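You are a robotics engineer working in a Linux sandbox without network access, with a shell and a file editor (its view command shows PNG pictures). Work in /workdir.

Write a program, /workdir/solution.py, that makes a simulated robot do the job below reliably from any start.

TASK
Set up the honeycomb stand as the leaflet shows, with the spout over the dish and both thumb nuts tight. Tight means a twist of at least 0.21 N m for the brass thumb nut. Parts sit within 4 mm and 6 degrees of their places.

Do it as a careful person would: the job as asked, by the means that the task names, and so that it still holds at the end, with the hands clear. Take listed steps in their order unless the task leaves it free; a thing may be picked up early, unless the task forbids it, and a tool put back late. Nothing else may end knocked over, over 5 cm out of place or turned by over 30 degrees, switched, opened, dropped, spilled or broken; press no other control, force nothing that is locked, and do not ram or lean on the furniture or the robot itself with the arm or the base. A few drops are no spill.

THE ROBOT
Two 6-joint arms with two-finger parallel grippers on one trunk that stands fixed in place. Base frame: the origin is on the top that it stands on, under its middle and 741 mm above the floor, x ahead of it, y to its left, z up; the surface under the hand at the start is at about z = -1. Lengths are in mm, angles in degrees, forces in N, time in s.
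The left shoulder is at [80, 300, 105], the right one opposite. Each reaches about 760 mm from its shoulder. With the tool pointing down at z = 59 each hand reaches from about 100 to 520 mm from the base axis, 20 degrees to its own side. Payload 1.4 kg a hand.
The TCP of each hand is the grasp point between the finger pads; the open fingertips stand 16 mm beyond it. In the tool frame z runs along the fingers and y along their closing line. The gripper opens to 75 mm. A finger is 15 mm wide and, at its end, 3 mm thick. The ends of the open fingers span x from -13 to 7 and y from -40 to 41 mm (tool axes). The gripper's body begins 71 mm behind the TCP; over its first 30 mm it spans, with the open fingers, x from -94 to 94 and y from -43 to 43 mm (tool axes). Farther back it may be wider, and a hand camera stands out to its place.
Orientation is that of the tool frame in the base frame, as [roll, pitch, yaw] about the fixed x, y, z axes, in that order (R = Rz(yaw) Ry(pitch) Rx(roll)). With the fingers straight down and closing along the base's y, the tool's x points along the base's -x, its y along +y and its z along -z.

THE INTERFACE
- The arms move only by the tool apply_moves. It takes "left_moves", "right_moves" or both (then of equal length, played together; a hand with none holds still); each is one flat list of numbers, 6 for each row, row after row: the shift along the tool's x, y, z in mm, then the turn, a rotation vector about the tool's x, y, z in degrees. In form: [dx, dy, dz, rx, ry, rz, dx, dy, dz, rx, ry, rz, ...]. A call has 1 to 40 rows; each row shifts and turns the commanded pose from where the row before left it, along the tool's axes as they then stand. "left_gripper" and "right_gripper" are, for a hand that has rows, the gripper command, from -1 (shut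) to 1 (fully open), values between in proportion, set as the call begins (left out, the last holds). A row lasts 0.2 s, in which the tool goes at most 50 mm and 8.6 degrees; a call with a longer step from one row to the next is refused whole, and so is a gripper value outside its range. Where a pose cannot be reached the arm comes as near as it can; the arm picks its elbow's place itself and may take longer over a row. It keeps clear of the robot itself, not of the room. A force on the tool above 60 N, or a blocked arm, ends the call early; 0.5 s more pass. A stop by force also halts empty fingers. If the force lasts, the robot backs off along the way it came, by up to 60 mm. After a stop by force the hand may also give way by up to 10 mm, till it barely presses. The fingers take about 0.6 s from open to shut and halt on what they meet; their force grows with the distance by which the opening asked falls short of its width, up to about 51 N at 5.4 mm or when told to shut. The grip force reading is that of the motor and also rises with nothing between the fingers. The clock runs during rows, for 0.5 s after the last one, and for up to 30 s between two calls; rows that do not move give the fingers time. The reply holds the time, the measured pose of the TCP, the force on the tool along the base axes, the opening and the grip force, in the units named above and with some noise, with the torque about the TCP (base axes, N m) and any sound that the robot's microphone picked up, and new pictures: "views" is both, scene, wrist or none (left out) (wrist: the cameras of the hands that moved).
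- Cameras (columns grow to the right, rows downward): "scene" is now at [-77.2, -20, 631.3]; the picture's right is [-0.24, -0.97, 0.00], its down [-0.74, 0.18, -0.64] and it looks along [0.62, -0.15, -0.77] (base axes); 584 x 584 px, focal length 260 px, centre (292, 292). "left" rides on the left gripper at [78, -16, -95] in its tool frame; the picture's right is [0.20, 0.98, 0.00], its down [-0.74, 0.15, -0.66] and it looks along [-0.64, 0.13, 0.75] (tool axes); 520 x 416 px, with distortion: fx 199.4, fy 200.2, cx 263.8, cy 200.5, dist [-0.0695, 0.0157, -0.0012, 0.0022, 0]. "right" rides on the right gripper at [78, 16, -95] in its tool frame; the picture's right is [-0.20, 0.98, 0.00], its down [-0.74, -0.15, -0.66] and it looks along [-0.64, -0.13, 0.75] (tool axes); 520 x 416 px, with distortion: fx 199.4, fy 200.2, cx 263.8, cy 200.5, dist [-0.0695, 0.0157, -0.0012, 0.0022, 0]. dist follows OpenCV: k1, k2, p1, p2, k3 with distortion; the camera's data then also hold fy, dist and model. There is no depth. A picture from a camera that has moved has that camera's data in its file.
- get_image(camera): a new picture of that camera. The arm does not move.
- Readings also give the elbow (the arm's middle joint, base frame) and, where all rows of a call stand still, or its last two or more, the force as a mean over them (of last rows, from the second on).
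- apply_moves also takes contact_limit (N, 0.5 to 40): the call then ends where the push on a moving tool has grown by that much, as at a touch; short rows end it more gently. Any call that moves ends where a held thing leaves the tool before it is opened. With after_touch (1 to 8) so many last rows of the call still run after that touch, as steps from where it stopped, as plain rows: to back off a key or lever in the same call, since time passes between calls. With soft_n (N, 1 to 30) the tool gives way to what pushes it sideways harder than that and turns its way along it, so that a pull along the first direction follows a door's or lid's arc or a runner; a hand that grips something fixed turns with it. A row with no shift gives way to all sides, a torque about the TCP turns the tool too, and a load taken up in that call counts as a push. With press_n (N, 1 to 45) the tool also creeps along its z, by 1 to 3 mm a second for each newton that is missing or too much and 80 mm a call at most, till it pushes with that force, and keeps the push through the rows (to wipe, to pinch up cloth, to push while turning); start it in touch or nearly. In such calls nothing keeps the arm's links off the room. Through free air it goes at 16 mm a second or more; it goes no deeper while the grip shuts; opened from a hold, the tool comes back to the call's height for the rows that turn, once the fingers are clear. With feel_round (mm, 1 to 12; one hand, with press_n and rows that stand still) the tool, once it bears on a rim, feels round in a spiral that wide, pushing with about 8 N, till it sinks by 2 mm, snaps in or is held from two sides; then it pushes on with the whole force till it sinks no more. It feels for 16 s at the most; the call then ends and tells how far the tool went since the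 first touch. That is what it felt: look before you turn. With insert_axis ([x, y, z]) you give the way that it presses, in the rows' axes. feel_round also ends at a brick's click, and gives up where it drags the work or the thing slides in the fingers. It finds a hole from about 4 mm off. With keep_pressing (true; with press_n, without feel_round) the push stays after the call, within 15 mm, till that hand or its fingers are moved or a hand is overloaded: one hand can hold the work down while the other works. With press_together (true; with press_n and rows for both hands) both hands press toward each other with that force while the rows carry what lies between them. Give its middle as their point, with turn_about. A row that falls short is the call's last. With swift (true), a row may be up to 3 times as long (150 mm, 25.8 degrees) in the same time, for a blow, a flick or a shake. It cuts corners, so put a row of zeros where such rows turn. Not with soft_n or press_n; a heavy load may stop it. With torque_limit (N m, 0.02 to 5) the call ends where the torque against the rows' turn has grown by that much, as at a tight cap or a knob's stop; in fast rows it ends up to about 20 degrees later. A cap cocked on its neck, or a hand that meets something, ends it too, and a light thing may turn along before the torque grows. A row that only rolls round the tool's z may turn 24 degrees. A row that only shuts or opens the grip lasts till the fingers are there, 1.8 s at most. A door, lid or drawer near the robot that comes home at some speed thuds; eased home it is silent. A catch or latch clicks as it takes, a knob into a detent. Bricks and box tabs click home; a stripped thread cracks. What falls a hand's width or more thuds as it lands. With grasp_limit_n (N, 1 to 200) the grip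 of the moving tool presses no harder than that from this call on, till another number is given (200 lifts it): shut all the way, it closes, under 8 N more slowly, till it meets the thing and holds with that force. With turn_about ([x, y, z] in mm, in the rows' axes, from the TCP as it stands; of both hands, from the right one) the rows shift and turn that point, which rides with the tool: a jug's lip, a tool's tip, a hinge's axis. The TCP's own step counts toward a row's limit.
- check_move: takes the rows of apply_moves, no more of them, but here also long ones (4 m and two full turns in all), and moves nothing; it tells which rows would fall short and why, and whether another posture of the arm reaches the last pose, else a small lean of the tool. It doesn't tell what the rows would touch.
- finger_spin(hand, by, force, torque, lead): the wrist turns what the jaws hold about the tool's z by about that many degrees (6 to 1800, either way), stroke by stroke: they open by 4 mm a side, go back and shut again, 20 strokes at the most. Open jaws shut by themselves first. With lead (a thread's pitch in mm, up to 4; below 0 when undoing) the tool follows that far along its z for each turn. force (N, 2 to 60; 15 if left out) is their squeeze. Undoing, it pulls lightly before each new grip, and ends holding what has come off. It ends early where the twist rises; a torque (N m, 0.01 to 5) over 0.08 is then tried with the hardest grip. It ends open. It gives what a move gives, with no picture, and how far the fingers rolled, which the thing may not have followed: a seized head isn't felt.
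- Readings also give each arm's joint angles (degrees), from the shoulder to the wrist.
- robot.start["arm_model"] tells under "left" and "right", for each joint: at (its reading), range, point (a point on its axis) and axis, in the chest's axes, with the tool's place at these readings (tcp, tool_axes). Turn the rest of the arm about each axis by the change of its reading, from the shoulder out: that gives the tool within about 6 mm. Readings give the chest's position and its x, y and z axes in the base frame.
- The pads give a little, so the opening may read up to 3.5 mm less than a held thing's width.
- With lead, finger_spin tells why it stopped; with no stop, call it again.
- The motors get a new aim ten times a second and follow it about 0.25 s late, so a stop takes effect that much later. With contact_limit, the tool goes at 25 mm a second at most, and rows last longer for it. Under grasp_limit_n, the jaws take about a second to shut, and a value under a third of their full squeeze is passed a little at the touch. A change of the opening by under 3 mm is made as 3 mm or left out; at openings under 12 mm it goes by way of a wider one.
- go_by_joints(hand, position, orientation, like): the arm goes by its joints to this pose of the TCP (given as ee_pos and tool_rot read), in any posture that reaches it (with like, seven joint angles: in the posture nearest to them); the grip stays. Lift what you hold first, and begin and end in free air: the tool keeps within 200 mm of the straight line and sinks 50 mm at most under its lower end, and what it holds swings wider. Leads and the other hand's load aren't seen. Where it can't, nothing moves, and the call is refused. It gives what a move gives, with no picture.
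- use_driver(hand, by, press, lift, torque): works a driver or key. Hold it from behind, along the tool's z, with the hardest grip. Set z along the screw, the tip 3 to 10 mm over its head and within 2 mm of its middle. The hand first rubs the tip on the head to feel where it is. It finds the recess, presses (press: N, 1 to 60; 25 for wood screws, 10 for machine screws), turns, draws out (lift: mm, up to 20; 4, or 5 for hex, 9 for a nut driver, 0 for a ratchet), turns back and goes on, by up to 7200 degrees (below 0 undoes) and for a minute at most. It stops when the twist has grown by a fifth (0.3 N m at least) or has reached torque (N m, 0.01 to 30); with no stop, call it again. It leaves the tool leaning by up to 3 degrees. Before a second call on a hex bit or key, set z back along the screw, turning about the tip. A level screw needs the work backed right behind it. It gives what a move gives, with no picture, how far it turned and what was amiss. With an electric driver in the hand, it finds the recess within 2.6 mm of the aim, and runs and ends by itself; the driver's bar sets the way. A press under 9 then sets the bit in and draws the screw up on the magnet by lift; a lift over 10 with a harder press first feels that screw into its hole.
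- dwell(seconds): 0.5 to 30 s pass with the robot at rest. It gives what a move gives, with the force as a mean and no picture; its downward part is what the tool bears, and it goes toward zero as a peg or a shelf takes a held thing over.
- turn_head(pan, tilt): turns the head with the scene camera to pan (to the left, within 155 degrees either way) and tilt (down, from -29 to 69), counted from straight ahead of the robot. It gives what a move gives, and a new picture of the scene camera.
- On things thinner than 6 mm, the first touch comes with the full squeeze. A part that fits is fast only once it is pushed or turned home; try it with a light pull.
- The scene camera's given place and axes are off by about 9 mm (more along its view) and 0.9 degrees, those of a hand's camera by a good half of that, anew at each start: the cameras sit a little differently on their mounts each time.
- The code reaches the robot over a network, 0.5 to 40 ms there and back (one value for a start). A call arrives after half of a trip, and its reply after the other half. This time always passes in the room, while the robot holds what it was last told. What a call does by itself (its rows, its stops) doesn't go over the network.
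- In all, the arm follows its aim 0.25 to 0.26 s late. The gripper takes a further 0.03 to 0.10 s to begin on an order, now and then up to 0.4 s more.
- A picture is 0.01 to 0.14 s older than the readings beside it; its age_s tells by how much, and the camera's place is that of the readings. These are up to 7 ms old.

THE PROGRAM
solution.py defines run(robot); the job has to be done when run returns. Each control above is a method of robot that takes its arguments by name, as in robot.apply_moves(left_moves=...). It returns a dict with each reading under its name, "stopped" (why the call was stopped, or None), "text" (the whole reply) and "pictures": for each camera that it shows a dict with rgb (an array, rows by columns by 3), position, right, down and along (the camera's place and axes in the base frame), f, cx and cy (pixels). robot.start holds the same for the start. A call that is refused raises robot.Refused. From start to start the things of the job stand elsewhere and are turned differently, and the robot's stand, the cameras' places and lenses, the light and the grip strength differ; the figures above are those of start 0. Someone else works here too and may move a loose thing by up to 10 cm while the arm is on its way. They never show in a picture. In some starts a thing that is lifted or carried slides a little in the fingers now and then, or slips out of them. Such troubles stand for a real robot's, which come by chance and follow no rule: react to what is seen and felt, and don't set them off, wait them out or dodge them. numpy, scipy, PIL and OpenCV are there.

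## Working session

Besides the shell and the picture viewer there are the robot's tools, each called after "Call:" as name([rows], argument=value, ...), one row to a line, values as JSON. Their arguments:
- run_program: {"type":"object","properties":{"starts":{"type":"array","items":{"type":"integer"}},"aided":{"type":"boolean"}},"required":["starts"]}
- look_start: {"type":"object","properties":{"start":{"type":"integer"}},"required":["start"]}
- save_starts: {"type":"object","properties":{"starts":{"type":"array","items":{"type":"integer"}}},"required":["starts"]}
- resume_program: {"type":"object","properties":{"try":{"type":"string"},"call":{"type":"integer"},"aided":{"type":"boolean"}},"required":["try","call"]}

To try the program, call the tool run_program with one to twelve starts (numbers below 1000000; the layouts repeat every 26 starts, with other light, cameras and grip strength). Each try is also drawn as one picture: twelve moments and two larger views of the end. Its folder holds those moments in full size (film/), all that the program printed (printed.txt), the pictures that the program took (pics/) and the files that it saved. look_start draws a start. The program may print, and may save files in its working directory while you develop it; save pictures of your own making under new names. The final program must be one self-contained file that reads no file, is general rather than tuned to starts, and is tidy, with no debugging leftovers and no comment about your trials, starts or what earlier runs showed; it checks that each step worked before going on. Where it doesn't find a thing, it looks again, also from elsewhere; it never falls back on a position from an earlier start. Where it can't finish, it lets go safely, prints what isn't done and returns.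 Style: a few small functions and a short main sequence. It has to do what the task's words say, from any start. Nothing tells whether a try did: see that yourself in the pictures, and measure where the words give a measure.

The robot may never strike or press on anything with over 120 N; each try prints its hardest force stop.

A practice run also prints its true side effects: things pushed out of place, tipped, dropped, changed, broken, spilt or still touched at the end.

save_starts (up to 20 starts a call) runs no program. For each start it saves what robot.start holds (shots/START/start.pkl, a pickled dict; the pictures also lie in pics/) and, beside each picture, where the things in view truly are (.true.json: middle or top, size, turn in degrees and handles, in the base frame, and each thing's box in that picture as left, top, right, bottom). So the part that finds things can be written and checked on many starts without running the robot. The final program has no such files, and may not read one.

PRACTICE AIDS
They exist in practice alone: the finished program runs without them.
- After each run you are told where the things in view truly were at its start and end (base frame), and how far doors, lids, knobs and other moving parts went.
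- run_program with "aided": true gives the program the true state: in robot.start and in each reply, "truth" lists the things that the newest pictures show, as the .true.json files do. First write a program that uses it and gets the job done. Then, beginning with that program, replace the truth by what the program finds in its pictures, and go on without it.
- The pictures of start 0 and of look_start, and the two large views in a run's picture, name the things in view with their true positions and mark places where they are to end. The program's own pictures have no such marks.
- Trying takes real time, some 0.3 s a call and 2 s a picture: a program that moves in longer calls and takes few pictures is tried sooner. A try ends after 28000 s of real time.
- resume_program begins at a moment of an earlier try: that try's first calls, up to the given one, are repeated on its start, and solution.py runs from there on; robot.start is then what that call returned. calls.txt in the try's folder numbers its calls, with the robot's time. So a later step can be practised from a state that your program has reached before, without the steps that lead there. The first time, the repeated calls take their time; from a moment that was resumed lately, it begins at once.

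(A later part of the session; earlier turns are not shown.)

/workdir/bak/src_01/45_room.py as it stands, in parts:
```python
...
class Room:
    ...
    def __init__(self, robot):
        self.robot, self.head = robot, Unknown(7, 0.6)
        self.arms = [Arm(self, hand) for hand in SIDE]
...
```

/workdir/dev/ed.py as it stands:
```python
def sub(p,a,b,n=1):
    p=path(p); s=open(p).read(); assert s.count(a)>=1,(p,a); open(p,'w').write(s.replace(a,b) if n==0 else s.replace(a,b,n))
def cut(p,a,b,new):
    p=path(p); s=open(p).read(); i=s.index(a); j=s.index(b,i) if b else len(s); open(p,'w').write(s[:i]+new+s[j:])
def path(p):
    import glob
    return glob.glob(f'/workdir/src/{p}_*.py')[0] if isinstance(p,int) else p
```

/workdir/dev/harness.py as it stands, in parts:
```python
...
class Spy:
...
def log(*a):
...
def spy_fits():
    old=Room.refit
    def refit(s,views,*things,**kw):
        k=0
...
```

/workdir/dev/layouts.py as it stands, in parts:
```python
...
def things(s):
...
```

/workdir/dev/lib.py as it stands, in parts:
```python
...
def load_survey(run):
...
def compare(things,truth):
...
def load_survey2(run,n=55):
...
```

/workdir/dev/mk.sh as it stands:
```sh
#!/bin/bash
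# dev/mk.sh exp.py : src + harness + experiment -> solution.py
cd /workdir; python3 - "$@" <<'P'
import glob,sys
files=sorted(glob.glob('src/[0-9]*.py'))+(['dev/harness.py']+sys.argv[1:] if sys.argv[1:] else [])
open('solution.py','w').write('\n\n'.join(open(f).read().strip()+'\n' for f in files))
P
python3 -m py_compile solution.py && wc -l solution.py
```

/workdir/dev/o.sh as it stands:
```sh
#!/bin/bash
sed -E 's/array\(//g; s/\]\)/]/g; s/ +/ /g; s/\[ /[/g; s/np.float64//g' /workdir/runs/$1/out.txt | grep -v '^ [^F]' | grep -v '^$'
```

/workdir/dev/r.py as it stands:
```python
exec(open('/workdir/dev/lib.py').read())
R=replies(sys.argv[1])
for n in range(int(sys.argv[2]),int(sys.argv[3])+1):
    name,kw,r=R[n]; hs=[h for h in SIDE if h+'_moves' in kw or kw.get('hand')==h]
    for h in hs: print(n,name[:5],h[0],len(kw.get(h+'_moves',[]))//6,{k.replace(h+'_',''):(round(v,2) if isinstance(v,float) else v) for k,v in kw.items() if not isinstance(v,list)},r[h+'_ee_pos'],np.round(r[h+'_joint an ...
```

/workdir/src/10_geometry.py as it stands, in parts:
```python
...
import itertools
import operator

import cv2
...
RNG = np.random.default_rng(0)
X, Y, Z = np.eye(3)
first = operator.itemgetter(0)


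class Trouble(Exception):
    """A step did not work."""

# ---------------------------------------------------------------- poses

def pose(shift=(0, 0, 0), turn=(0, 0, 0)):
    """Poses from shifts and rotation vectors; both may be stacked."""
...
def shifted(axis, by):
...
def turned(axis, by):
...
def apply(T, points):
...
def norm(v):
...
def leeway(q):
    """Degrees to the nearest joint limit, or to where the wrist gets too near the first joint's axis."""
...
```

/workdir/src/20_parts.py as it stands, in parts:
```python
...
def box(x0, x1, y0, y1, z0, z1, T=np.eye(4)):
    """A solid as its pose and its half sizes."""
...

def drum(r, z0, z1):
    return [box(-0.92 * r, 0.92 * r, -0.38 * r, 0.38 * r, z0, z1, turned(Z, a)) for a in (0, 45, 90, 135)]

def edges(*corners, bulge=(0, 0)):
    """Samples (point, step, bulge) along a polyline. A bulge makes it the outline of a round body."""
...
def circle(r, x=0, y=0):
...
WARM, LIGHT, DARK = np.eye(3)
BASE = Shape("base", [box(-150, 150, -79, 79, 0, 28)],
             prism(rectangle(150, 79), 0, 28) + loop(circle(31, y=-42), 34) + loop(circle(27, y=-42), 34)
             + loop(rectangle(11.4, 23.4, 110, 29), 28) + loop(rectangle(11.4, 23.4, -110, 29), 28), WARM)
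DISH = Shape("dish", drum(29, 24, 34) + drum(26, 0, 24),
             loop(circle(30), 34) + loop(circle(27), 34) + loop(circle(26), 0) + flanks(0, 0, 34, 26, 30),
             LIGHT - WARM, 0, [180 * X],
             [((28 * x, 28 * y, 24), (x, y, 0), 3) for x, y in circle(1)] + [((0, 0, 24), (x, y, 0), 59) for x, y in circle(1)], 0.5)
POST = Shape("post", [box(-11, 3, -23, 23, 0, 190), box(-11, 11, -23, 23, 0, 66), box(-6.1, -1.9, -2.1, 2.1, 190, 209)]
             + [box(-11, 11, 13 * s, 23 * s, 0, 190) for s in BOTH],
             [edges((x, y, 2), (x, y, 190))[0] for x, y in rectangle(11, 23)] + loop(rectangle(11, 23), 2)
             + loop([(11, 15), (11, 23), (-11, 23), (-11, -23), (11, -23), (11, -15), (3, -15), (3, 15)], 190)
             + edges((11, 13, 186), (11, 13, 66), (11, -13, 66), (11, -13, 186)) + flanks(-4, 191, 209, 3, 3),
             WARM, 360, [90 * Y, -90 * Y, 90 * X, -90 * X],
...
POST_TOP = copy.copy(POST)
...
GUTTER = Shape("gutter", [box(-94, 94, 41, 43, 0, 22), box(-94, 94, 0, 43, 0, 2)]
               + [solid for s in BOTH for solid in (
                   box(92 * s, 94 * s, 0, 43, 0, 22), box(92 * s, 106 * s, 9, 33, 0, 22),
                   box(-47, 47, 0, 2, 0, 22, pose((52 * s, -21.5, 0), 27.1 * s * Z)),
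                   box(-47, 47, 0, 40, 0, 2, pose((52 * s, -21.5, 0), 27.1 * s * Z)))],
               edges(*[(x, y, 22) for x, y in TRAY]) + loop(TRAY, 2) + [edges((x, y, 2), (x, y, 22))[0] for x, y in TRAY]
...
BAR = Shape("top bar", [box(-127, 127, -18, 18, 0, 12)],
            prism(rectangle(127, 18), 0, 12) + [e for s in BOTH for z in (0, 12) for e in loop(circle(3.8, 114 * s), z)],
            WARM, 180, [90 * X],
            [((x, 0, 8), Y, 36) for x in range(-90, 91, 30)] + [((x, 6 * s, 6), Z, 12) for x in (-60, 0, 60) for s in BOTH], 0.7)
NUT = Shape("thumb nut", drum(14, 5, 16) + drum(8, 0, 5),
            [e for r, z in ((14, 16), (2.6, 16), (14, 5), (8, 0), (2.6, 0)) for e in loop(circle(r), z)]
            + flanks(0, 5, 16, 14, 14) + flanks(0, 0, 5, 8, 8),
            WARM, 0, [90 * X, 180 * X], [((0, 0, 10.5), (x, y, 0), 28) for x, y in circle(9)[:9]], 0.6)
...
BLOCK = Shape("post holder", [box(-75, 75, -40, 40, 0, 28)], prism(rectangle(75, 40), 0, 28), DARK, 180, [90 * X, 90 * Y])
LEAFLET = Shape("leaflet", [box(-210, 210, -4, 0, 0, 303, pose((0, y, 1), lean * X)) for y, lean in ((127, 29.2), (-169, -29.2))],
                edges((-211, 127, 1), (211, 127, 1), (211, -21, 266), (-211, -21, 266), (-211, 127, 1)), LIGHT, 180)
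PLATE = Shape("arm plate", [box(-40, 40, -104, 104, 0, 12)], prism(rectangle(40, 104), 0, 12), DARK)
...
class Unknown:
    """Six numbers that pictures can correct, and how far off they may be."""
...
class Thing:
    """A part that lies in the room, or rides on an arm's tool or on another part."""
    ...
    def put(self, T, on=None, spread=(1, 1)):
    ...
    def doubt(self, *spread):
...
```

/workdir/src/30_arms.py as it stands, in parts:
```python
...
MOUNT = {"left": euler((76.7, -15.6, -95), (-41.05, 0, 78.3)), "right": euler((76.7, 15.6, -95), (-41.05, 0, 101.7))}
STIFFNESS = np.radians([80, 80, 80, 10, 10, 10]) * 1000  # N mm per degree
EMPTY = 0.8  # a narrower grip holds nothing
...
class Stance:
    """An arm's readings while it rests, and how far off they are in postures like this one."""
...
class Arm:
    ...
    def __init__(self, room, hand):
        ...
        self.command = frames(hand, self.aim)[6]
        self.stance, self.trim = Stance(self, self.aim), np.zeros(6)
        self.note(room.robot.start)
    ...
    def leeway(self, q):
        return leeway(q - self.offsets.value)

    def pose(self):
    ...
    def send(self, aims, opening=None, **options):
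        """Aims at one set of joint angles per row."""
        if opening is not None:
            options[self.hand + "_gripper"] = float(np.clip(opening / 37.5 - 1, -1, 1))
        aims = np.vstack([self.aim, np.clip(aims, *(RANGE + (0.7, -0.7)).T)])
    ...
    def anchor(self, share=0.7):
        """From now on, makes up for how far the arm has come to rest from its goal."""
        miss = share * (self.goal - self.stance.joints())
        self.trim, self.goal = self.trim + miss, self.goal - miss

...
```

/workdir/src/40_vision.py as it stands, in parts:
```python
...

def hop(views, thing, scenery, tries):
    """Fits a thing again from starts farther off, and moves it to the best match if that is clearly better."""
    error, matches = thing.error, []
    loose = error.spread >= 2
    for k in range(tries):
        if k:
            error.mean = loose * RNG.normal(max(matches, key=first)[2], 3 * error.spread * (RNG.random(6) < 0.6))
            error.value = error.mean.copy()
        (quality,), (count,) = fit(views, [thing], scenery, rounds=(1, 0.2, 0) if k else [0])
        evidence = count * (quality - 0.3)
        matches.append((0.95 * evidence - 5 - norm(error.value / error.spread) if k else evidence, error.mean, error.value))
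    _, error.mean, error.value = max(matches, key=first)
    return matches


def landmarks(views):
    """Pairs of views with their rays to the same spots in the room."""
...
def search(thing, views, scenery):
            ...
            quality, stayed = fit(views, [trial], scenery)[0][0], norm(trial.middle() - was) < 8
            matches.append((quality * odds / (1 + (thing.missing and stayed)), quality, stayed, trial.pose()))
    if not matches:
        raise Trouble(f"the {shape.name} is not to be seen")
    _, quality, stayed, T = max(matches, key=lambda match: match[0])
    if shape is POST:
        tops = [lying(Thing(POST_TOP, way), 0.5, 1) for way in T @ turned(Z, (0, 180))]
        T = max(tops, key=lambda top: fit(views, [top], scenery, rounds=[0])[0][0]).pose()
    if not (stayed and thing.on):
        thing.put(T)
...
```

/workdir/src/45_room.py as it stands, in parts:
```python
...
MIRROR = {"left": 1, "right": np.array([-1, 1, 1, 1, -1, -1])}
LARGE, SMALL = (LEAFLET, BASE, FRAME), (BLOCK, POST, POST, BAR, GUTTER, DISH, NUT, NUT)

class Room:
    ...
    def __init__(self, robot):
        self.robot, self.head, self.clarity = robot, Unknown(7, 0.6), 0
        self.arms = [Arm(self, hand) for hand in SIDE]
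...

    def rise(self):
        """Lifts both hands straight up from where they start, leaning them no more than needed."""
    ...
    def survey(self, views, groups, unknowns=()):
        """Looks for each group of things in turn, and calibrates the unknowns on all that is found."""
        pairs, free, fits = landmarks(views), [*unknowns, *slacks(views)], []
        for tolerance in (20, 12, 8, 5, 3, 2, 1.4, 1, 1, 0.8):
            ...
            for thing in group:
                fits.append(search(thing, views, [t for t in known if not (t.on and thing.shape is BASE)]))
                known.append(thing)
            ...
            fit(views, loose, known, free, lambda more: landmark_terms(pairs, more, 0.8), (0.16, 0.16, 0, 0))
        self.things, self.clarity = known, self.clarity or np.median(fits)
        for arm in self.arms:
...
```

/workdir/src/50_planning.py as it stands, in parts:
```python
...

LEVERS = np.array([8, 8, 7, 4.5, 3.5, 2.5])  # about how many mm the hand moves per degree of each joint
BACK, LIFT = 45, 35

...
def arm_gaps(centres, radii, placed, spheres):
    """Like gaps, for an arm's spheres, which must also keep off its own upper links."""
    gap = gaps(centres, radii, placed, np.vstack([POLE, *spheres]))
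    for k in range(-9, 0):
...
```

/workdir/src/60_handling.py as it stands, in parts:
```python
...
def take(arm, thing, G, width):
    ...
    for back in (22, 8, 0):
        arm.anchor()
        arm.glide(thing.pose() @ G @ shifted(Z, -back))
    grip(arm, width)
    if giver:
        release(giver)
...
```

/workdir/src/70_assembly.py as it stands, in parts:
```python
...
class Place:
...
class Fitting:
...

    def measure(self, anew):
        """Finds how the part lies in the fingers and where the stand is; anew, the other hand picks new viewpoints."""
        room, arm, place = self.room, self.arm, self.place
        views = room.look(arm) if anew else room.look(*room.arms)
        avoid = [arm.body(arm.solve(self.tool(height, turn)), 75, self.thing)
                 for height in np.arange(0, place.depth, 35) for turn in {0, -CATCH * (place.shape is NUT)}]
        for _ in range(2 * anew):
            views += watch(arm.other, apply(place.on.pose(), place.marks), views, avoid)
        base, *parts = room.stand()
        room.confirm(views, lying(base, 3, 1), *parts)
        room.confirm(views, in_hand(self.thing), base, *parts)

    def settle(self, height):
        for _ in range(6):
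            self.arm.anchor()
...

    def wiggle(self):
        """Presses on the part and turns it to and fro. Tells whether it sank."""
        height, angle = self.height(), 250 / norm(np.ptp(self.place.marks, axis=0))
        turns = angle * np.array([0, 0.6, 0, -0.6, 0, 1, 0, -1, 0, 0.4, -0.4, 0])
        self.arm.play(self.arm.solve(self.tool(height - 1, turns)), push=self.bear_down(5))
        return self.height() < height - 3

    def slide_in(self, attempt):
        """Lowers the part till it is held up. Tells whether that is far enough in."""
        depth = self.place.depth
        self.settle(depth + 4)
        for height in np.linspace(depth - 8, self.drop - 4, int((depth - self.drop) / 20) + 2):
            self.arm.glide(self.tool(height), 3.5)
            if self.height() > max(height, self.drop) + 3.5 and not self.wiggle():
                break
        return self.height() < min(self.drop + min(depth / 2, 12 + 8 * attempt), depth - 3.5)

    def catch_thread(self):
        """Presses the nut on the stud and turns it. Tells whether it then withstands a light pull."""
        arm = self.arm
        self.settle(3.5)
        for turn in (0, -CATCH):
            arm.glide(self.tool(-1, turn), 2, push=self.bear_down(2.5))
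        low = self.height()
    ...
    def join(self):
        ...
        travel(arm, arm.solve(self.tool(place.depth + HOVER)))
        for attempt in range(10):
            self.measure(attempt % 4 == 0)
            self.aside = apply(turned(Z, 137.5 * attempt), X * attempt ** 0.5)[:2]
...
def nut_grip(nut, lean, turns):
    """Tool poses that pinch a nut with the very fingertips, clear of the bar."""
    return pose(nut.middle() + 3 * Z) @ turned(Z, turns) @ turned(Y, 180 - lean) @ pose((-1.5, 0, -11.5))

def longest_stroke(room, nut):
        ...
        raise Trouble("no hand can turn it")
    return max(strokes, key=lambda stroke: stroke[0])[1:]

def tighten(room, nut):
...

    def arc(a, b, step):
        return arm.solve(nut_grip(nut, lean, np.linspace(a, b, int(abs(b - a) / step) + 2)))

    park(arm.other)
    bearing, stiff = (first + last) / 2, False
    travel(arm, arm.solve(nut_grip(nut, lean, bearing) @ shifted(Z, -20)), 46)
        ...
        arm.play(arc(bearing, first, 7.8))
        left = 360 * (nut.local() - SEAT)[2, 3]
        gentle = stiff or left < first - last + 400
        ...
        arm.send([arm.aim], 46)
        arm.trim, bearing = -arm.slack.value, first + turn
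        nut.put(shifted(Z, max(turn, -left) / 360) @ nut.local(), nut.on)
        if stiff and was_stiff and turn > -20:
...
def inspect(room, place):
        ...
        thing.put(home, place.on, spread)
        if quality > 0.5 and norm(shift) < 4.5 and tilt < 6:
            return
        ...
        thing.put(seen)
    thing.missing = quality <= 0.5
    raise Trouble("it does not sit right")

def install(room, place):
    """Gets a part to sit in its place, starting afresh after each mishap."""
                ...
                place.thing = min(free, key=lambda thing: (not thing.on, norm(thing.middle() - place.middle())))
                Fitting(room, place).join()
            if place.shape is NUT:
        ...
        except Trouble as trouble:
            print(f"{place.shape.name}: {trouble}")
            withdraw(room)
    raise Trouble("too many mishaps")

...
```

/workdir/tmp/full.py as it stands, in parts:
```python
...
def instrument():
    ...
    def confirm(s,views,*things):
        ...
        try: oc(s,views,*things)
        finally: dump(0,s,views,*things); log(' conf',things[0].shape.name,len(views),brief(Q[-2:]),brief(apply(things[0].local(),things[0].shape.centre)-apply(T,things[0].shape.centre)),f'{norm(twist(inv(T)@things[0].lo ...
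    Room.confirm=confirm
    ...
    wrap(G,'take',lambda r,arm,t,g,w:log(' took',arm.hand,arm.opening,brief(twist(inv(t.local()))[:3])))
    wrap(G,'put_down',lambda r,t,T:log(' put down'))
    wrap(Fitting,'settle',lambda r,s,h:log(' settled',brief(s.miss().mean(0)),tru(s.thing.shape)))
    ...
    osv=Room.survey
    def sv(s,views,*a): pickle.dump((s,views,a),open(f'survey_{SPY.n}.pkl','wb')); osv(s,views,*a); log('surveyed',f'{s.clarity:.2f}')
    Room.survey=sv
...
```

```bash
cd /workdir && cat > tmp/e1.py <<'E'
exec(open('dev/ed.py').read())
sub(10,"import operator\n","")
sub(10,"first = operator.itemgetter(0)\n","")
sub(10,'''# ---------------------------------------------------------------- poses
''','''def best_of(rated):
    """Of tuples that begin with a score, the rest of the one with the highest."""
    return max(rated, key=lambda entry: entry[0])[1:]


# ---------------------------------------------------------------- poses
''')
sub(20,'''def drum(r, z0, z1):
    return [box(-0.92 * r, 0.92 * r, -0.38 * r, 0.38 * r, z0, z1, turned(Z, a)) for a in (0, 45, 90, 135)]''',
'''def drum(r, z0, z1, y=0):
    return [box(-0.92 * r, 0.92 * r, -0.38 * r, 0.38 * r, z0, z1, pose(y * Y, a * Z)) for a in (0, 45, 90, 135)]''')
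sub(20,'[box(-150, 150, -79, 79, 0, 28)],','[box(-150, 150, -79, 79, 0, 28)] + drum(31, 28, 34, -42),')
sub(20,'[((28 * x, 28 * y, 24), (x, y, 0), 3) for x, y in circle(1)] + [((0, 0, 24), (x, y, 0), 59)','[((28 * x, 28 * y, 28), (x, y, 0), 3) for x, y in circle(1)] + [((0, 0, 28), (x, y, 0), 59)')
cut(40,'def hop(','def landmarks','''def hop(views, thing, scenery, tries):
    """Fits a thing again from starts farther off. The fewer edges show, the better a far match must be to win."""
    error, matches, caution = thing.error, [], 0
    for k in range(tries):
        if k:
            error.mean = (error.spread >= 2) * RNG.normal(best_of(matches)[1], 3 * error.spread * (RNG.random(6) < 0.6))
            error.value = error.mean.copy()
        (quality,), (count,) = fit(views, [thing], scenery, rounds=(1, 0.2, 0) if k else [0])
        caution = caution or 1.6 / np.sqrt(count + 1)
        matches.append((quality / (1 + norm(error.value / error.spread) ** 2 / 4) ** caution, error.mean, error.value))
    error.mean, error.value = best_of(matches)


''')
sub(40,'matches.append((quality * odds / (1 + (thing.missing and stayed)), quality, stayed, trial.pose()))','matches.append((quality * odds * (0.75 if thing.missing and stayed else 1), quality, stayed, trial.pose()))')
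sub(40,'_, quality, stayed, T = max(matches, key=lambda match: match[0])','quality, stayed, T = best_of(matches)')
sub(70,'return max(strokes, key=lambda stroke: stroke[0])[1:]','return best_of(strokes)')
sub(45,'self.robot, self.head, self.clarity = robot, Unknown(7, 0.6), 0','self.robot, self.head = robot, Unknown(7, 0.6)')
cut(45,'    def refit(','    def rise','''    def refit(self, views, thing, *others):
        """Corrects the things' poses and the arms' readings. Gives how well the first thing fits."""
        fit(views, [thing, *others], self.things, slacks(views))
        if thing.error.spread.max() >= 2:
            hop(views, thing, self.things, 40)
        fits, counts = fit(views, [thing, *others], self.things, slacks(views), rounds=(0.3, 0))
        return fits[0] if counts[0] > 15 else 1

    def confirm(self, views, thing, *others):
        """Like refit, but insists that the thing is there."""
        before = {u: u.value.copy() for u in [t.error for t in (thing, *others)] + slacks(views)}
        if self.refit(views, thing, *others) < 0.55:
            for unknown, value in before.items():
                unknown.value, unknown.mean = value, 0
            thing.missing = thing.on not in self.arms
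            raise Trouble(f"the {thing.shape.name} is not where it was")

''')
sub(45,'(BLOCK, POST, POST, BAR, GUTTER, DISH, NUT, NUT)','(BLOCK, BAR, GUTTER, POST, POST, DISH, NUT, NUT)')
sub(45,'pairs, free, fits = landmarks(views), [*unknowns, *slacks(views)], []','pairs, free = landmarks(views), [*unknowns, *slacks(views)]')
sub(45,'fits.append(search(thing, views, [t for t in known if not (t.on and thing.shape is BASE)]))','search(thing, views, [t for t in known if not (t.on and thing.shape is BASE)])')
sub(45,'self.things, self.clarity = known, self.clarity or np.median(fits)','self.things = known')
# failed postures
sub(30,'self.stance, self.trim = Stance(self, self.aim), np.zeros(6)','self.stance, self.trim, self.mishaps = Stance(self, self.aim), np.zeros(6), []')
sub(30,'''        return leeway(q - self.offsets.value)
''','''        """Postures in which something went wrong count as close to a limit."""
        return np.min([leeway(q - self.offsets.value)] + [1.2 + norm((q - bad) * LEVERS) / 25 for bad in self.mishaps], 0)
''')
sub(50,'LEVERS = np.array([8, 8, 7, 4.5, 3.5, 2.5])  # about how many mm the hand moves per degree of each joint\n','')
sub(30,'STIFFNESS =','LEVERS = np.array([8, 8, 7, 4.5, 3.5, 2.5])  # about how many mm the hand moves per degree of each joint\nSTIFFNESS =')
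sub(50,'np.vstack([POLE, *spheres]))','np.vstack([POLE + (0, 0, 0, 14), *spheres]))')
E
python3 tmp/e1.py; cat > tmp/trim.py <<'E'
exec(open('dev/lib.py').read())
T=[]
for run in ('023_start0','023_start7','023_start15','023_start17'):
    for f in glob.glob(f'runs/{run}/fit_*_0.pkl'):
        room=pickle.load(open(f,'rb'))[0]
        T+=[a.trim for a in room.arms if a.trim.any()]
T=np.array(T); print(len(T),T.std(0),np.abs(T).max(0))
E
python3 tmp/trim.py; dev/o.sh 023_start0 | awk -F'[[ ]' '$2>120 && $2<156' | cut -c1-200; python3 dev/r.py 023_start0 138 152
```

```text
90 [0.32 1.01 0.85 2.18 1.   0.41] [ 0.93  7.51  6.31 18.4   7.86  1.34]
[123 361s 617r] conf base 3 [1.0 1.0] [-1.5 2.0 -0.0] 0.1
[123 361s 617r] conf post 3 [1.3 1.3] [-3.9 -0.2 -1.9] 1.5
[129 373s 639r] settled [-17.6 6.2 45.4] [109.9 28.7 113.0]y-180t0 [-119.6 35.7 132.0]y2t3
[131 377s 648r] wiggle False [-16.5 7.1 44.7] [109.9 28.7 113.0]y-180t0 [-122.6 36.4 132.0]y2t3
[131 377s 648r] notin [-16.5 7.1 44.7] [109.9 28.7 113.0]y-180t0 [-122.6 36.4 132.0]y2t3 
[133 379s 652r] conf base 2 [1.2 1.2] [0.8 1.1 -0.0] 0.1
[133 379s 652r] conf post 2 [1.2 1.1] [3.8 0.3 -0.4] 3.5
[139 388s 666r] settled [-9.2 6.6 34.1] [109.9 28.7 113.0]y-180t0 [-116.6 36.0 132.0]y0t3
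[141 392s 674r] wiggle False [-5.9 5.8 32.8] [109.9 28.7 113.0]y-180t0 [-116.7 37.0 132.0]y0t3
[141 392s 674r] notin [-5.9 5.8 32.8] [109.9 28.7 113.0]y-180t0 [-116.7 37.0 132.0]y0t3 
[143 393s 677r] conf base 2 [1.2 1.2] [1.3 1.2 -0.0] 0.2
[143 393s 678r] conf post 2 [1.0 1.2] [8.2 0.2 3.6] 1.8
[149 399s 689r] settled [1.8 5.2 22.7] [109.9 28.7 113.0]y-180t0 [-111.7 37.4 131.0]y-1t5
[151 404s 697r] STOP stopped in row 12 (right hand): the arm was blocked; the commanded pose is now the measured one
[151 404s 697r] TEXT stops so far: 1
[151 404s 697r] TEXT stopped in row 12 (right hand): the arm was blocked; the commanded pose is now the measured one
[152 405s 698r] TEXT stops so far: 1
[152 405s 698r] PRINT post: stopped in row 12 (right hand): the arm was blocked; the commanded pose is now the measured one
[153 410s 706r] TEXT stops so far: 1
[154 414s 711r] TEXT stops so far: 1
[155 422s 725r] TEXT stops so far: 1
138 apply r 3 {} [389.4, 78.0, 198.9] [38, 12, 0, 100, 6, 48, -27] F [0.6, -0.7, 20.9] w 45.5 51.1  
139 apply r 3 {} [389.0, 77.0, 198.8] [38, 11, 0, 100, 6, 48, -27] F [0.5, -1.7, 21.2] w 45.5 50.4  
140 apply r 4 {} [387.9, 77.3, 197.9] [38, 11, 0, 101, 4, 48, -27] F [-0.9, -1.8, 24.6] w 45.5 51.0  
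141 apply r 12 {} [388.9, 77.1, 197.5] [38, 12, 0, 99, 8, 49, -28] F [-0.7, 0.7, 24.7] w 45.5 51.0  
142 apply r 1 {} [389.2, 76.6, 200.4] [38, 11, 0, 99, 8, 49, -28] F [0.6, 2.2, 20.7] w 45.5 50.7  
143 apply l 1 {'views': 'wrist'} [335.4, 141.8, 90.4] [36, -31, 0, 166, -21, 87, -74] F [-0.3, -0.5, 0.3] w 75.1 0.0  
143 apply r 1 {'views': 'wrist'} [389.4, 76.2, 200.4] [38, 11, 0, 99, 8, 49, -28] F [0.0, 0.1, 20.5] w 45.5 50.8  
144 apply r 3 {} [387.5, 76.6, 203.6] [38, 11, 0, 97, 11, 49, -29] F [0.7, 2.0, 19.0] w 45.5 50.6  
145 apply r 2 {} [386.7, 76.6, 203.4] [38, 11, 0, 97, 11, 50, -28] F [3.7, 2.4, 19.6] w 45.5 50.9  
146 apply r 2 {} [388.9, 73.8, 201.0] [38, 11, 0, 97, 12, 51, -27] F [1.1, 1.7, 18.3] w 45.5 50.9  
147 apply r 2 {} [386.8, 72.8, 203.3] [38, 11, 0, 97, 12, 51, -27] F [1.8, 1.4, 20.1] w 45.5 51.0  
148 apply r 2 {} [387.0, 72.1, 201.9] [38, 11, 0, 97, 13, 51, -28] F [2.0, -0.7, 19.2] w 45.5 50.3  
149 apply r 2 {} [387.3, 71.2, 200.4] [38, 11, 0, 97, 13, 50, -28] F [1.9, 0.5, 19.4] w 45.5 50.7  
150 apply r 4 {} [386.1, 69.6, 197.9] [38, 11, 0, 99, 11, 50, -28] F [2.8, -0.8, 23.0] w 45.5 50.6  
151 apply r 12 {} [393.7, 69.1, 216.7] [37, 10, 0, 98, 10, 50, -29] F [0.1, 0.3, 0.0] w 45.5 50.5 stopped in row 12 (right hand): the arm was blocked; the com 
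152 go_by r 0 {'hand': 'right'} [393.7, 66.2, 213.5] [37, 10, 0, 98, 11, 50, -29] F [-1.0, -0.9, -1.4] w 45.5 50.7  
```

```bash
cd /workdir && sed -i 's/print(len(T),T.std(0),np.abs(T).max(0))/print(len(T),np.percentile(np.abs(T),[50,80,90,95],axis=0))/' tmp/trim.py && python3 tmp/trim.py; dev/o.sh 023_start22 | awk -F'[[ ]' '$2>170 && $2<290' | sed -E 's/ [0-9]+s [0-9]+r//' | cut -c1-150
```

```text
90 [[0.18 0.13 0.12 0.19 0.21 0.21]
 [0.36 0.6  0.41 0.42 0.41 0.46]
 [0.55 0.73 0.64 0.62 0.59 0.72]
 [0.77 0.82 0.87 0.67 0.72 0.96]]
[172] conf post 1 [1.5 1.7] [1.6 0.1 -2.3] 2.4
[172] took left 21.7 [-0.1 15.6 176.5]
[180] conf base 3 [1.1 1.1] [-1.5 0.6 -0.0] 0.1
[180] conf post 3 [1.4 1.4] [0.1 -0.0 -0.4] 0.3
[183] settled [-0.1 0.6 22.8] [-111.4 28.5 134.0]y1t0 [109.5 28.4 114.0]y-179t0
[185] wiggle True [0.7 -8.3 1.9] [-110.2 27.7 114.0]y1t0 [109.3 29.4 114.0]y-179t0
[186] IN [-0.9 3.4 1.7] [-110.4 28.7 114.0]y1t0 [109.3 29.4 114.0]y-179t0 
[190] insp 2 1.5 [-0.1 -0.8 2.1 -0.2 -0.0 0.5] [-110.4 28.7 114.0]y1t0 [109.3 29.4 114.0]y-179t0
[190] checkpoint gutter
[194] conf gutter 1 [1.0 1.0] [-4.3 -0.6 0.0] 0.3
[200] conf gutter 1 [1.7 1.7] [3.4 0.0 -0.5] 2.4
[200] took right 2.2 [-16.0 -38.6 21.9]
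[206] conf base 3 [1.1 1.1] [-0.4 2.3 0.0] 0.2
[206] conf gutter 3 [0.8 0.8] [-1.9 0.7 2.8] 2.4
[209] settled [-0.5 0.2 140.2] [0.1 9.2 225.0]y1t1
[215] wiggle True [8.7 -8.5 31.1] [6.8 1.5 118.0]y2t5
[218] wiggle True [6.4 -6.7 2.5] [4.5 3.0 89.0]y2t4
[219] IN [3.4 -1.5 -0.5] [3.4 7.9 85.0]y0t1 
[223] insp 2 0.5 [0.1 2.8 1.7 3.4 2.6 0.4] [4.2 9.1 72.0]y1t15
[223] checkpoint comb frame
[228] conf comb frame 1 [1.5 1.5] [-2.3 1.2 -0.0] 0.5
[234] conf comb frame 1 [1.3 1.3] [-1.7 0.1 -4.0] 2.1
[234] took left 23.8 [1.2 -0.6 90.5]
[238] conf comb frame 1 [1.6 1.6] [2.0 -1.1 1.6] 2.1
[245] conf comb frame 1 [1.0 1.0] [-1.0 -1.1 0.0] 0.6
[245] put down
[250] conf comb frame 1 [1.7 1.7] [-1.9 -3.4 -0.0] 0.6
[256] conf comb frame 1 [1.4 1.4] [-1.2 0.4 1.1] 0.4
[256] took right 23.8 [21.5 0.1 93.5]
[262] conf base 3 [1.0 0.9] [-4.2 1.1 0.0] 1.4
[262] conf comb frame 3 [1.4 1.3] [0.1 0.0 -0.0] 0.1
[266] settled [0.2 0.4 122.1] [0.1 23.5 271.0]y-179t1
[273] wiggle True [3.4 -1.6 6.2] [-0.7 22.4 157.0]y-180t1
[274] IN [0.1 -2.5 3.3] [-0.7 22.4 153.0]y-179t1 
[278] insp 2 1.5 [4.3 -0.0 3.0 0.9 -0.6 -0.4] [-0.7 22.4 153.0]y-180t0
[280] insp 3 1.4 [-0.2 -7.4 7.2 0.3 -0.0 0.3] [-0.7 22.4 153.0]y-180t0
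[282] insp 4 1.2 [-0.9 -5.8 4.7 -0.0 0.0 -0.1] [-0.7 22.4 153.0]y-180t0
[282] PRINT comb frame: it does not sit right
```

```bash
cd /workdir && cat > tmp/e2.py <<'E'
exec(open('dev/ed.py').read())
sub(30,'''        miss = share * (self.goal - self.stance.joints())
''','''        miss = np.clip(self.trim + share * (self.goal - self.stance.joints()), -1.1, 1.1) - self.trim
''')
cut(70,'    def wiggle(','    def catch_thread','''    def wiggle(self):
        """Presses on the part, harder each time, and turns it to and fro. Tells whether it sank."""
        height, angle = self.height(), 250 / norm(np.ptp(self.place.marks, axis=0))
        for effort in (0.6, 1):
            turns = effort * angle * np.array([0, 0.6, 0, -0.6, 0, 1, 0, -1, 0])
            self.arm.play(self.arm.solve(self.tool(height - 5 * effort, turns)), push=self.bear_down(3 * effort))
            if self.height() < height - 2.5:
                return True
        return False

    def slide_in(self, attempt):
        """Lowers the part till it is held up. Tells whether that is far enough in."""
        depth = self.place.depth
        self.settle(depth + 4)
        for height in np.linspace(depth - 7, self.drop - 4, int((depth - self.drop) / 12) + 2):
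            self.arm.glide(self.tool(height), 3.5)
            if self.height() < max(height, self.drop) + 3.5:
                self.arm.anchor(0.4)
            elif not self.wiggle():
                break
        return self.height() < min(self.drop + min(depth / 2, 12 + 8 * attempt), depth - 3.5)

''')
cut(70,'    def measure(','    def settle','''    def measure(self, anew):
        """Finds how the part lies in the fingers and where the stand is; anew, the other hand picks new viewpoints."""
        room, arm, place = self.room, self.arm, self.place
        views = room.look(arm) if anew else room.look(*room.arms)
        avoid = [arm.body(arm.solve(self.tool(height, turn)), 75, self.thing)
                 for height in np.arange(0, place.depth, 35) for turn in {0, -CATCH * (place.shape is NUT)}]
        whole, marks = apply(self.thing.pose(), place.shape.points), apply(place.on.pose(), place.marks)
        for points in (whole, marks, marks) * anew:
            views += watch(arm.other, points, views, avoid)
        base, *parts = room.stand()
        room.confirm(views, lying(base, 3, 1), *parts)
        room.confirm(views, in_hand(self.thing), base, *parts)

''')
sub(70,'self.measure(attempt % 4 == 0)','self.measure(attempt % 3 == 0)')
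sub(70,'for attempt in range(10):','for attempt in range(9):')
sub(70,'''    return pose(nut.middle() + 3 * Z) @ turned(Z, turns) @ turned(Y, 180 - lean) @ pose((-1.5, 0, -11.5))''',
'''    slant = pose(4 * np.sin(np.radians(lean)) * X, (180 - lean) * Y)
    return pose(nut.middle() + 3 * Z) @ turned(Z, turns) @ slant @ pose((-1.5, 0, -11.5))''')
sub(70,'''    def arc(a, b, step):
        return arm.solve(nut_grip(nut, lean, np.linspace(a, b, int(abs(b - a) / step) + 2)))
''','''    def arc(a, b, step, lift=0):
        return arm.solve(shifted(Z, lift) @ nut_grip(nut, lean, np.linspace(a, b, int(abs(b - a) / step) + 2)))
''')
cut(70,'    bearing, stiff = (first + last) / 2, False','        left = 360 *','''    bearing, stiff = first, False
    travel(arm, arm.solve(nut_grip(nut, lean, (first + last) / 2) @ shifted(Z, -20)), 46)
    views = room.look(arm)
    arm.play(arc((first + last) / 2, first, 5, 6))
    room.confirm(views + room.look(arm), nut, *[thing for thing in room.stand() if thing is not nut])
    for _ in range(int(1.3 * THREAD / (first - last)) + 4):
        arm.trim = -arm.slack.value
        arm.play(arc(bearing, first, 7.8, 3))
        arm.anchor(0.5)
        arm.play(arc(first, first, 1))
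''')
sub(70,'        arm.trim, bearing = -arm.slack.value, first + turn\n','        bearing = first + turn\n')
sub(70,'if quality > 0.5 and norm(shift) < 4.5 and tilt < 6:','if quality > 0.65 and norm(shift) < 4.5 and tilt < 6:')
sub(70,'thing.missing = quality <= 0.5','thing.missing = quality <= 0.55')
sub(70,'''            print(f"{place.shape.name}: {trouble}")
''','''            print(f"{place.shape.name}: {trouble}")
            room.busy.mishaps.append(room.busy.goal)
''')
E
python3 tmp/e2.py; sed -n '/^def tighten/,/^def inspect/p' src/70_assembly.py
```

```text
def tighten(room, nut):
    """Screws the nut down stroke by stroke, till it stops a fresh grip at once with the full twist."""
    arm, lean, first, last = longest_stroke(room, nut)

    def arc(a, b, step, lift=0):
        return arm.solve(shifted(Z, lift) @ nut_grip(nut, lean, np.linspace(a, b, int(abs(b - a) / step) + 2)))

    park(arm.other)
    bearing, stiff = first, False
    travel(arm, arm.solve(nut_grip(nut, lean, (first + last) / 2) @ shifted(Z, -20)), 46)
    views = room.look(arm)
    arm.play(arc((first + last) / 2, first, 5, 6))
    room.confirm(views + room.look(arm), nut, *[thing for thing in room.stand() if thing is not nut])
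    for _ in range(int(1.3 * THREAD / (first - last)) + 4):
        arm.trim = -arm.slack.value
        arm.play(arc(bearing, first, 7.8, 3))
        arm.anchor(0.5)
        arm.play(arc(first, first, 1))
        left = 360 * (nut.local() - SEAT)[2, 3]
        gentle = stiff or left < first - last + 400
        grip(arm, 28, 200 if gentle else 20)
        begun, was_stiff, stiff = arm.pose(), stiff, False
        try:
            arm.play(arc(first, last, 3 if gentle else 7.8), torque_limit=TWIST)
        except Trouble as stop:
            if "torque" not in str(stop):
                raise
            stiff = True
        turn = twist(arm.pose() @ inv(begun))[5]
        arm.send([arm.aim], 46)
        bearing = first + turn
        nut.put(shifted(Z, max(turn, -left) / 360) @ nut.local(), nut.on)
        if stiff and was_stiff and turn > -20:
            nut.put(SEAT, nut.on)
            return back_off(arm)
    raise Trouble("it does not get tight")


def inspect(room, place):
```

```bash
cd /workdir && cat > tmp/e3.py <<'E'
exec(open('dev/ed.py').read())
sub(70,'arm.anchor(0.5)','arm.anchor()')
sub(30,'''        """Aims at one set of joint angles per row."""
''','''        """Aims at one set of joint angles per row."""
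        self.room.busy = self
''')
sub(45,'self.robot, self.head = robot, Unknown(7, 0.6)','self.robot, self.head, self.busy = robot, Unknown(7, 0.6), None')
sub(60,'''    grip(arm, width)
    if giver:''','''    thing.missing = not giver
    grip(arm, width)
    thing.missing = False
    if giver:''')
E
python3 tmp/e3.py; cat > tmp/det.py <<'E'
exec(open('dev/lib.py').read())
_s=search
def search(t,*a): q=_s(t,*a); Q[t]=q; return q
for run in sys.argv[1:]:
    Q={}
    if os.path.exists(f'runs/{run}/survey_55.pkl'): room,views,_,truth=load_survey2(run)
    else: room,views,truth=load_survey(run)
    t0=time.time()
    room.things=[Thing(PLATE,arm.seat) for arm in room.arms]
    room.survey(views,[[Thing(s) for s in g] for g in (LARGE,SMALL)],[u for arm in room.arms for u in (arm.foot, arm.offsets, arm.mount)] + [room.head])
    sc,c=compare(room.things[2:],truth)
    q=fit(views,[t.doubt(.1,.1) for t in room.things[2:]],room.things,rounds=[0])[0]
    print(run,f'{time.time()-t0:.0f}s',' '.join(f'{t.shape.name[:1]+t.shape.name[-2:]}{Q.get(t,0)*10:.0f}/{b*10:.0f}' for t,b in zip(room.things[2:],q)),[(t.shape.name,round(d),round(a)) for t,d,a in c if (d>3 or abs(a)>4) and t.shape is not LEAFLET],flush=True)
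E
L=($(ls runs | grep -E '^(008|009|010|013|023)_')); echo ${#L[@]}; python3 tmp/det.py ${L[@]:0:13} > tmp/d1.txt 2>&1 & python3 tmp/det.py ${L[@]:13} > tmp/d2.txt 2>&1; wait; cat tmp/d1.txt tmp/d2.txt
```

```text
36
Still running in the background as job /tmp/bash_jobs.1000/1c6812846b0f (pid 6595).
```

```bash
cd /workdir; cat tmp/d1.txt tmp/d2.txt
```

```text
008_start0 50s let11/10 bse7/10 cme5/11 cer0/8 per10/12 tar6/7 ger9/9 pst9/10 pst7/8 dsh11/11 tut13/13 tut8/10 []
008_start2 51s let14/7 bse7/10 cme7/10 cer0/7 per8/9 tar7/8 ger8/8 pst8/9 pst7/8 dsh12/13 tut10/10 tut8/10 []
008_start27 52s let13/10 bse8/11 cme9/11 cer0/9 per11/12 tar8/8 ger8/9 pst9/10 pst8/9 dsh9/10 tut11/11 tut8/10 []
008_start29 51s let16/12 bse10/11 cme9/12 cer0/9 per11/11 tar7/8 ger10/11 pst8/10 pst8/10 dsh10/12 tut12/13 tut9/12 []
008_start31 52s let15/15 bse10/11 cme9/11 cer0/9 per11/12 tar8/8 ger10/10 pst11/11 pst10/10 dsh9/10 tut11/11 tut10/10 []
008_start4 50s let13/5 bse8/9 cme7/10 cer0/7 per10/11 tar7/7 ger7/8 pst7/8 pst6/8 dsh8/9 tut9/10 tut9/9 []
009_start11 51s let10/6 bse7/10 cme6/11 cer0/8 per11/11 tar9/9 ger13/13 pst11/11 pst9/9 dsh14/15 tut13/13 tut9/9 []
009_start12 53s let17/17 bse11/11 cme9/12 cer0/9 per11/11 tar8/8 ger11/11 pst10/10 pst9/10 dsh12/13 tut11/11 tut11/11 []
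009_start13 47s let16/16 bse9/10 cme7/10 cer0/8 per8/9 tar7/7 ger9/9 pst9/9 pst8/9 dsh10/10 tut12/12 tut9/9 []
009_start19 50s let7/14 bse4/9 cme7/7 cer0/6 per6/9 tar7/7 ger7/9 pst7/9 pst6/8 dsh8/12 tut10/13 tut8/11 [('comb holder', 3, 0), ('post', 1, -178)]
009_start22 51s let13/9 bse7/10 cme7/10 cer0/9 per10/12 tar8/9 ger10/11 pst10/11 pst7/7 dsh10/12 tut12/12 tut9/10 []
009_start24 50s let14/11 bse8/9 cme8/9 cer0/7 per10/11 tar7/8 ger9/10 pst9/9 pst6/7 dsh9/12 tut12/12 tut11/11 []
009_start33 47s let12/4 bse7/10 cme6/10 cer0/8 per9/11 tar7/8 ger9/10 pst9/9 pst9/9 dsh11/13 tut10/10 tut9/10 []
009_start36 51s let8/14 bse5/9 cme7/9 cer0/7 per6/9 tar6/7 ger9/9 pst8/8 pst9/9 dsh6/10 tut9/10 tut8/11 []
009_start43 52s let12/14 bse6/9 cme6/10 cer0/6 per9/9 tar6/6 ger9/9 pst8/8 pst8/8 dsh10/10 tut9/9 tut8/8 []
009_start57 54s let6/14 bse5/10 cme4/11 cer0/8 per10/11 tar6/7 ger10/10 pst9/10 pst7/8 dsh9/10 tut9/11 tut8/10 []
009_start6 47s let11/5 bse7/10 cme7/10 cer0/8 per8/10 tar9/10 ger8/9 pst9/10 pst7/8 dsh11/13 tut11/12 tut7/11 []
009_start8 50s let8/12 bse5/10 cme9/9 cer0/6 per5/9 tar7/8 ger9/10 pst6/7 pst6/8 dsh8/11 tut7/11 tut6/8 [('post', 1, -180)]
010_start0 56s let15/8 bse9/11 cme9/11 cer0/9 per11/12 tar7/8 ger10/10 pst11/11 pst8/9 dsh12/13 tut14/15 tut11/12 []
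010_start3 57s let9/3 bse6/10 cme9/10 cer0/8 per6/10 tar5/7 ger8/10 pst5/8 pst6/9 dsh7/9 tut9/12 tut8/12 []
010_start7 52s let12/5 bse8/12 cme7/10 cer0/8 per11/12 tar9/9 ger11/12 pst10/11 pst10/11 dsh13/15 tut12/12 tut12/13 []
010_start9 56s let9/14 bse8/10 cme6/11 cer0/6 per10/11 tar7/8 ger8/9 pst10/11 pst9/10 dsh12/12 tut12/12 tut9/11 []
013_start14 53s let13/17 bse9/10 cme7/11 cer0/8 per10/10 tar8/9 ger9/9 pst9/10 pst8/8 dsh11/13 tut10/11 tut10/11 []
013_start2 53s let14/5 bse9/11 cme8/11 cer0/7 per9/10 tar8/8 ger8/8 pst9/10 pst8/9 dsh13/13 tut11/11 tut10/11 []
013_start21 52s let11/15 bse8/11 cme6/11 cer0/11 per12/12 tar7/8 ger12/12 pst10/11 pst10/12 dsh12/13 tut12/15 tut11/14 []
013_start5 58s let14/8 bse7/8 cme9/11 cer0/7 per9/11 tar8/8 ger10/10 pst10/11 pst9/9 dsh8/10 tut11/11 tut9/9 []
013_start7 49s let13/6 bse9/12 cme7/11 cer0/8 per11/12 tar9/9 ger11/12 pst10/10 pst10/11 dsh13/15 tut12/13 tut11/13 []
013_start8 52s let8/9 bse5/10 cme9/10 cer0/7 per5/9 tar7/8 ger9/11 pst7/9 pst6/7 dsh7/11 tut8/11 tut6/9 [('post', 0, -179)]
023_start0 53s let13/7 bse8/11 cme7/11 cer0/8 per11/12 tar6/8 ger10/10 pst10/11 pst8/9 dsh11/12 tut15/15 tut10/12 []
023_start12 55s let15/17 bse9/12 cme8/10 cer0/9 per7/12 tar7/9 ger11/12 pst10/11 pst8/10 dsh8/13 tut12/12 tut12/13 []
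023_start15 54s let15/14 bse8/11 cme7/10 cer0/8 per9/10 tar8/8 ger10/10 pst9/10 pst8/9 dsh8/13 tut11/11 tut12/12 []
023_start17 51s let11/6 bse6/11 cme6/11 cer0/9 per11/12 tar8/8 ger10/10 pst9/9 pst8/9 dsh10/12 tut11/11 tut9/9 []
023_start22 51s let14/7 bse7/11 cme8/11 cer0/9 per11/13 tar8/9 ger10/11 pst10/11 pst8/8 dsh9/13 tut13/13 tut10/12 []
023_start4 53s let8/7 bse4/9 cme8/8 cer0/7 per8/10 tar5/7 ger7/8 pst7/9 pst7/8 dsh7/8 tut9/11 tut8/12 [('comb frame', 3, 0)]
023_start7 52s let15/6 bse9/12 cme7/10 cer0/8 per11/13 tar9/9 ger11/12 pst10/11 pst10/11 dsh12/14 tut11/12 tut11/13 []
```

```bash
cd /workdir && tail -1 tmp/d2.txt; cat > tmp/e4.py <<'E'
exec(open('dev/ed.py').read())
cut(40,'''    if shape is POST:
        tops''','    if not (stayed and thing.on)','')
sub(70,'def install(room, place):','''def find_groove(room, post):
    """Looks at a post's top from close by, to tell which side its groove is on."""
    views = []
    for arm in room.arms:
        views += watch(arm, apply(post.pose(), POST_TOP.edges[:, :3]), views)
    room.confirm(views, lying(post, 3, 3))
    ways = post.pose() @ turned(Z, (0, 180))
    post.put(max(ways, key=lambda T: fit(views, [Thing(POST_TOP, T)], room.things, rounds=[0])[0]))


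def install(room, place):''')
sub(70,'''                Fitting(room, place).join()''','''                if place.shape is POST and not place.thing.on:
                    find_groove(room, place.thing)
                Fitting(room, place).join()''')
sub('tmp/full.py',"brief(Q[-2:])","brief(Q[-1:])")
sub('tmp/full.py',"; log('surveyed',f'{s.clarity:.2f}')","")
sub('tmp/full.py',"    wrap(G,'put_down'","""    wrap(G,'fit',lambda r,v,t,*a:log(' top',len(v),brief(r)) if t[0].shape is POST_TOP else 0)
    wrap(G,'put_down'""")
E
python3 tmp/e4.py; python3 - <<'E'
import sys; sys.path.insert(0,'dev'); import layouts
for s in range(26): print(s,[(t['name'][-6:],t['tilt']) for t in layouts.things(s) if t['tilt']>5 and 'leaf' not in t['name']],end='; ')
E
cat tmp/plan.py
```

```text
023_start7 52s let15/6 bse9/12 cme7/10 cer0/8 per11/13 tar9/9 ger11/12 pst10/11 pst10/11 dsh12/14 tut11/12 tut11/13 []
0 [('holder', 180)]; 1 []; 2 []; 3 []; 4 []; 5 []; 6 []; 7 [('holder', 180)]; 8 [('holder', 180)]; 9 [('holder', 180)]; 10 [('holder', 90)]; 11 []; 12 []; 13 [('holder', 180)]; 14 []; 15 []; 16 [('holder', 180)]; 17 [('holder', 90)]; 18 [('holder', 180)]; 19 []; 20 [('holder', 180)]; 21 []; 22 [('holder', 180)]; 23 []; 24 [('holder', 180)]; 25 [('holder', 180)]; exec(open('dev/lib.py').read())
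def lean(T): return np.degrees(np.arccos(-T[2,2]))*(1 if T[2,0]<0 else -1)
def mkroom(s):
    room=Room(types.SimpleNamespace(start=layouts.start(s))); room.things+=true_things(layouts.things(s)); return room
if __name__=='__main__':
  for s in map(int,sys.argv[1:]):
    room=mkroom(s); out=[]
    for place in leaflet(room):
        sh=place.shape; free=[t for t in room.all(sh) if t not in room.stand()]
        if not free: continue
        t=min(free,key=lambda t:norm(t.middle()-place.middle())); t0=time.time(); goals=place.goals()
        P=Plan(room,t,list(goals),waystations(room,t))
        try:
            ch=P.chain(); g=ch[-1][0]; d=goals[g][1]
            out.append(f"{sh.name[-4:]} "+''.join(({'air':'^','table':'_','start':''}[st.kind])+a.hand[0].upper() for st,a,G,w in ch[:-1])+f" c{P.total:.0f}"+(f" x{ch[-1][2][0,3]:.0f}" if sh in(FRAME,) else '')+(f" DROP{d}" if d else ''))
        except Trouble: out.append(f"{sh.name[-4:]} FAIL")
        t.put(place.T,place.on)
        if sh is NUT:
            try: a,l,f,e=longest_stroke(room,t); out[-1]+=f' {a.hand[0]}{f-e:.0f}'
            except Trouble: out[-1]+=' NOSTROKE'
    print(s,' | '.join(out),flush=True)
```

```bash
cd /workdir && (timeout 570 python3 tmp/plan.py $(seq 0 12) > tmp/p1.txt 2>&1 & timeout 570 python3 tmp/plan.py $(seq 13 25) > tmp/p2.txt 2>&1; wait); cat tmp/p1.txt tmp/p2.txt
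```

```text
0 dish R c0 | post R c0 | post R c0 | tter R^L c9 | rame L_R c10 x-20 |  bar R c4 |  nut R c2 r125 |  nut L c1 l125
1 dish R c0 | post L^R c6 | post L c1 | tter R c5 | rame L c14 x-40 DROP20 |  bar R^L c8 |  nut R c2 r125 |  nut R c1 r122
2 dish R c0 | post L c0 | post FAIL | tter R^L c9 | rame L c2 x20 |  bar L c4 |  nut L c1 l118 |  nut R c1 r125
3 dish R c0 | post L^R^L c11 | post R c0 | tter R c2 | rame R^L c19 x-40 DROP20 |  bar R c5 |  nut R c1 l125 |  nut R c1 r112
4 dish L c0 | post L^R c10 | post L c0 | tter R^L c12 | rame L c2 x0 |  bar L c3 |  nut L c1 l122 |  nut L_R c13 r122
5 dish R c0 | post L c1 | post L c2 | tter R c2 | rame R c3 x0 |  bar R c3 |  nut R_L c13 l122
6 dish L c0 | post L^R c11 | post L c0 | tter R_L c12 | rame L^R c19 x-60 DROP10 |  bar L^R c7 |  nut L c1 l125 |  nut L c2 l122
7 dish R c0 | post R c0 | post L^R c12 | tter R c2 | rame L_R c9 x-20 |  bar R c4 |  nut L c1 l125 |  nut R c1 r125
8 dish R c0 | post L c0 | post L c0 | tter R c2 | rame L_R c9 x20 |  bar R c4 |  nut L c1 r125 |  nut R c2 l120
9 dish L c0 | post R c0 | post L c0 | tter R^L c10 | rame L_R c27 x20 |  bar R_R c9 |  nut R c1 r125 |  nut L c1 l125
10 dish R c0 | post L^R^L c11 | post L^R^L c12 | tter R_R c10 | rame L_L c15 x-9 |  bar R^L c7 |  nut R c1 r125 |  nut L c1 l122
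11 dish R c0 | post L c0 | post L^R c6 | tter R c7 | rame L_R c13 x20 |  bar R c4 |  nut R_R c7 r125 |  nut R c2 l125
12 post L^R^L c11 | post R c0 | tter R c6 | rame L c2 x-20 |  bar R c3 |  nut R c1 r110 |  nut R c1 l125
13 dish R c0 | post R^L c10 | post L c0 | tter R_R c14 | rame L_R c11 x-20 |  bar R c4 |  nut L c2 l85 |  nut R c1 l125
14 dish L c0 | post L^R^L c13 | post L^R^L c11 | tter R_L c9 | rame L c2 x20 |  bar L c4 |  nut R c1 r125 |  nut L c1 l118
15 dish R c0 | post L c0 | post L^R^L c11 | tter R c2 | rame L_R c10 x0 |  bar R c3 |  nut R c3 l110 |  nut R c1 l125
16 dish L c0 | post L c0 | post L^R^L c12 | tter R_L c9 | rame L^R c26 x-60 DROP20 |  bar L c7 |  nut L c1 l125 |  nut L c1 r122
17 dish R c0 | post L c0 | post L c2 | tter R c7 | rame L c6 x0 |  bar R c5 |  nut R c1 r112 |  nut R c1 r125
18 dish L c0 | post L c0 | post L c0 | tter R_L c8 | rame L c2 x0 |  bar R_L c9 |  nut L c1 l120 |  nut R c2 r125
19 dish L c0 | post L c1 | post L c0 | tter R c7 | rame L c8 x0 |  bar R c4 |  nut L c2 l105 |  nut L c1 r125
20 dish R c0 | post L c0 | post R c1 | tter R c6 | rame L_R c13 x-9 |  bar L^R c9 |  nut L c1 l125 |  nut R c1 r125
21 dish R c0 | post R^L^R c11 | post L c2 | tter R c2 | rame R c2 x20 |  bar R c4 |  nut L c2 r112 |  nut R_R c8 l125
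22 dish R c0 | post L c0 | post L^R^L c12 | tter R c6 | rame L_R c11 x-20 |  bar R c5 |  nut L c2 l125 |  nut R c1 r125
23 dish R c0 | post R c0 | post L c1 | tter R_R c9 | rame L_R c15 x-8 |  bar R c4 |  nut L c1 l120 |  nut L c2 l125
24 dish L c0 | post L c1 | post L c0 | tter R_L c9 | rame FAIL |  bar R c5 |  nut L_L c13 l90 |  nut R c1 l125
25 dish L c0 | post L c5 | post L c2 | tter R_L c8 | rame L c3 x20 |  bar R_L c9 |  nut R c1 r125 |  nut L c1 l122
```

```bash
cd /workdir && dev/mk.sh tmp/full.py
```

```text
1650 solution.py
```

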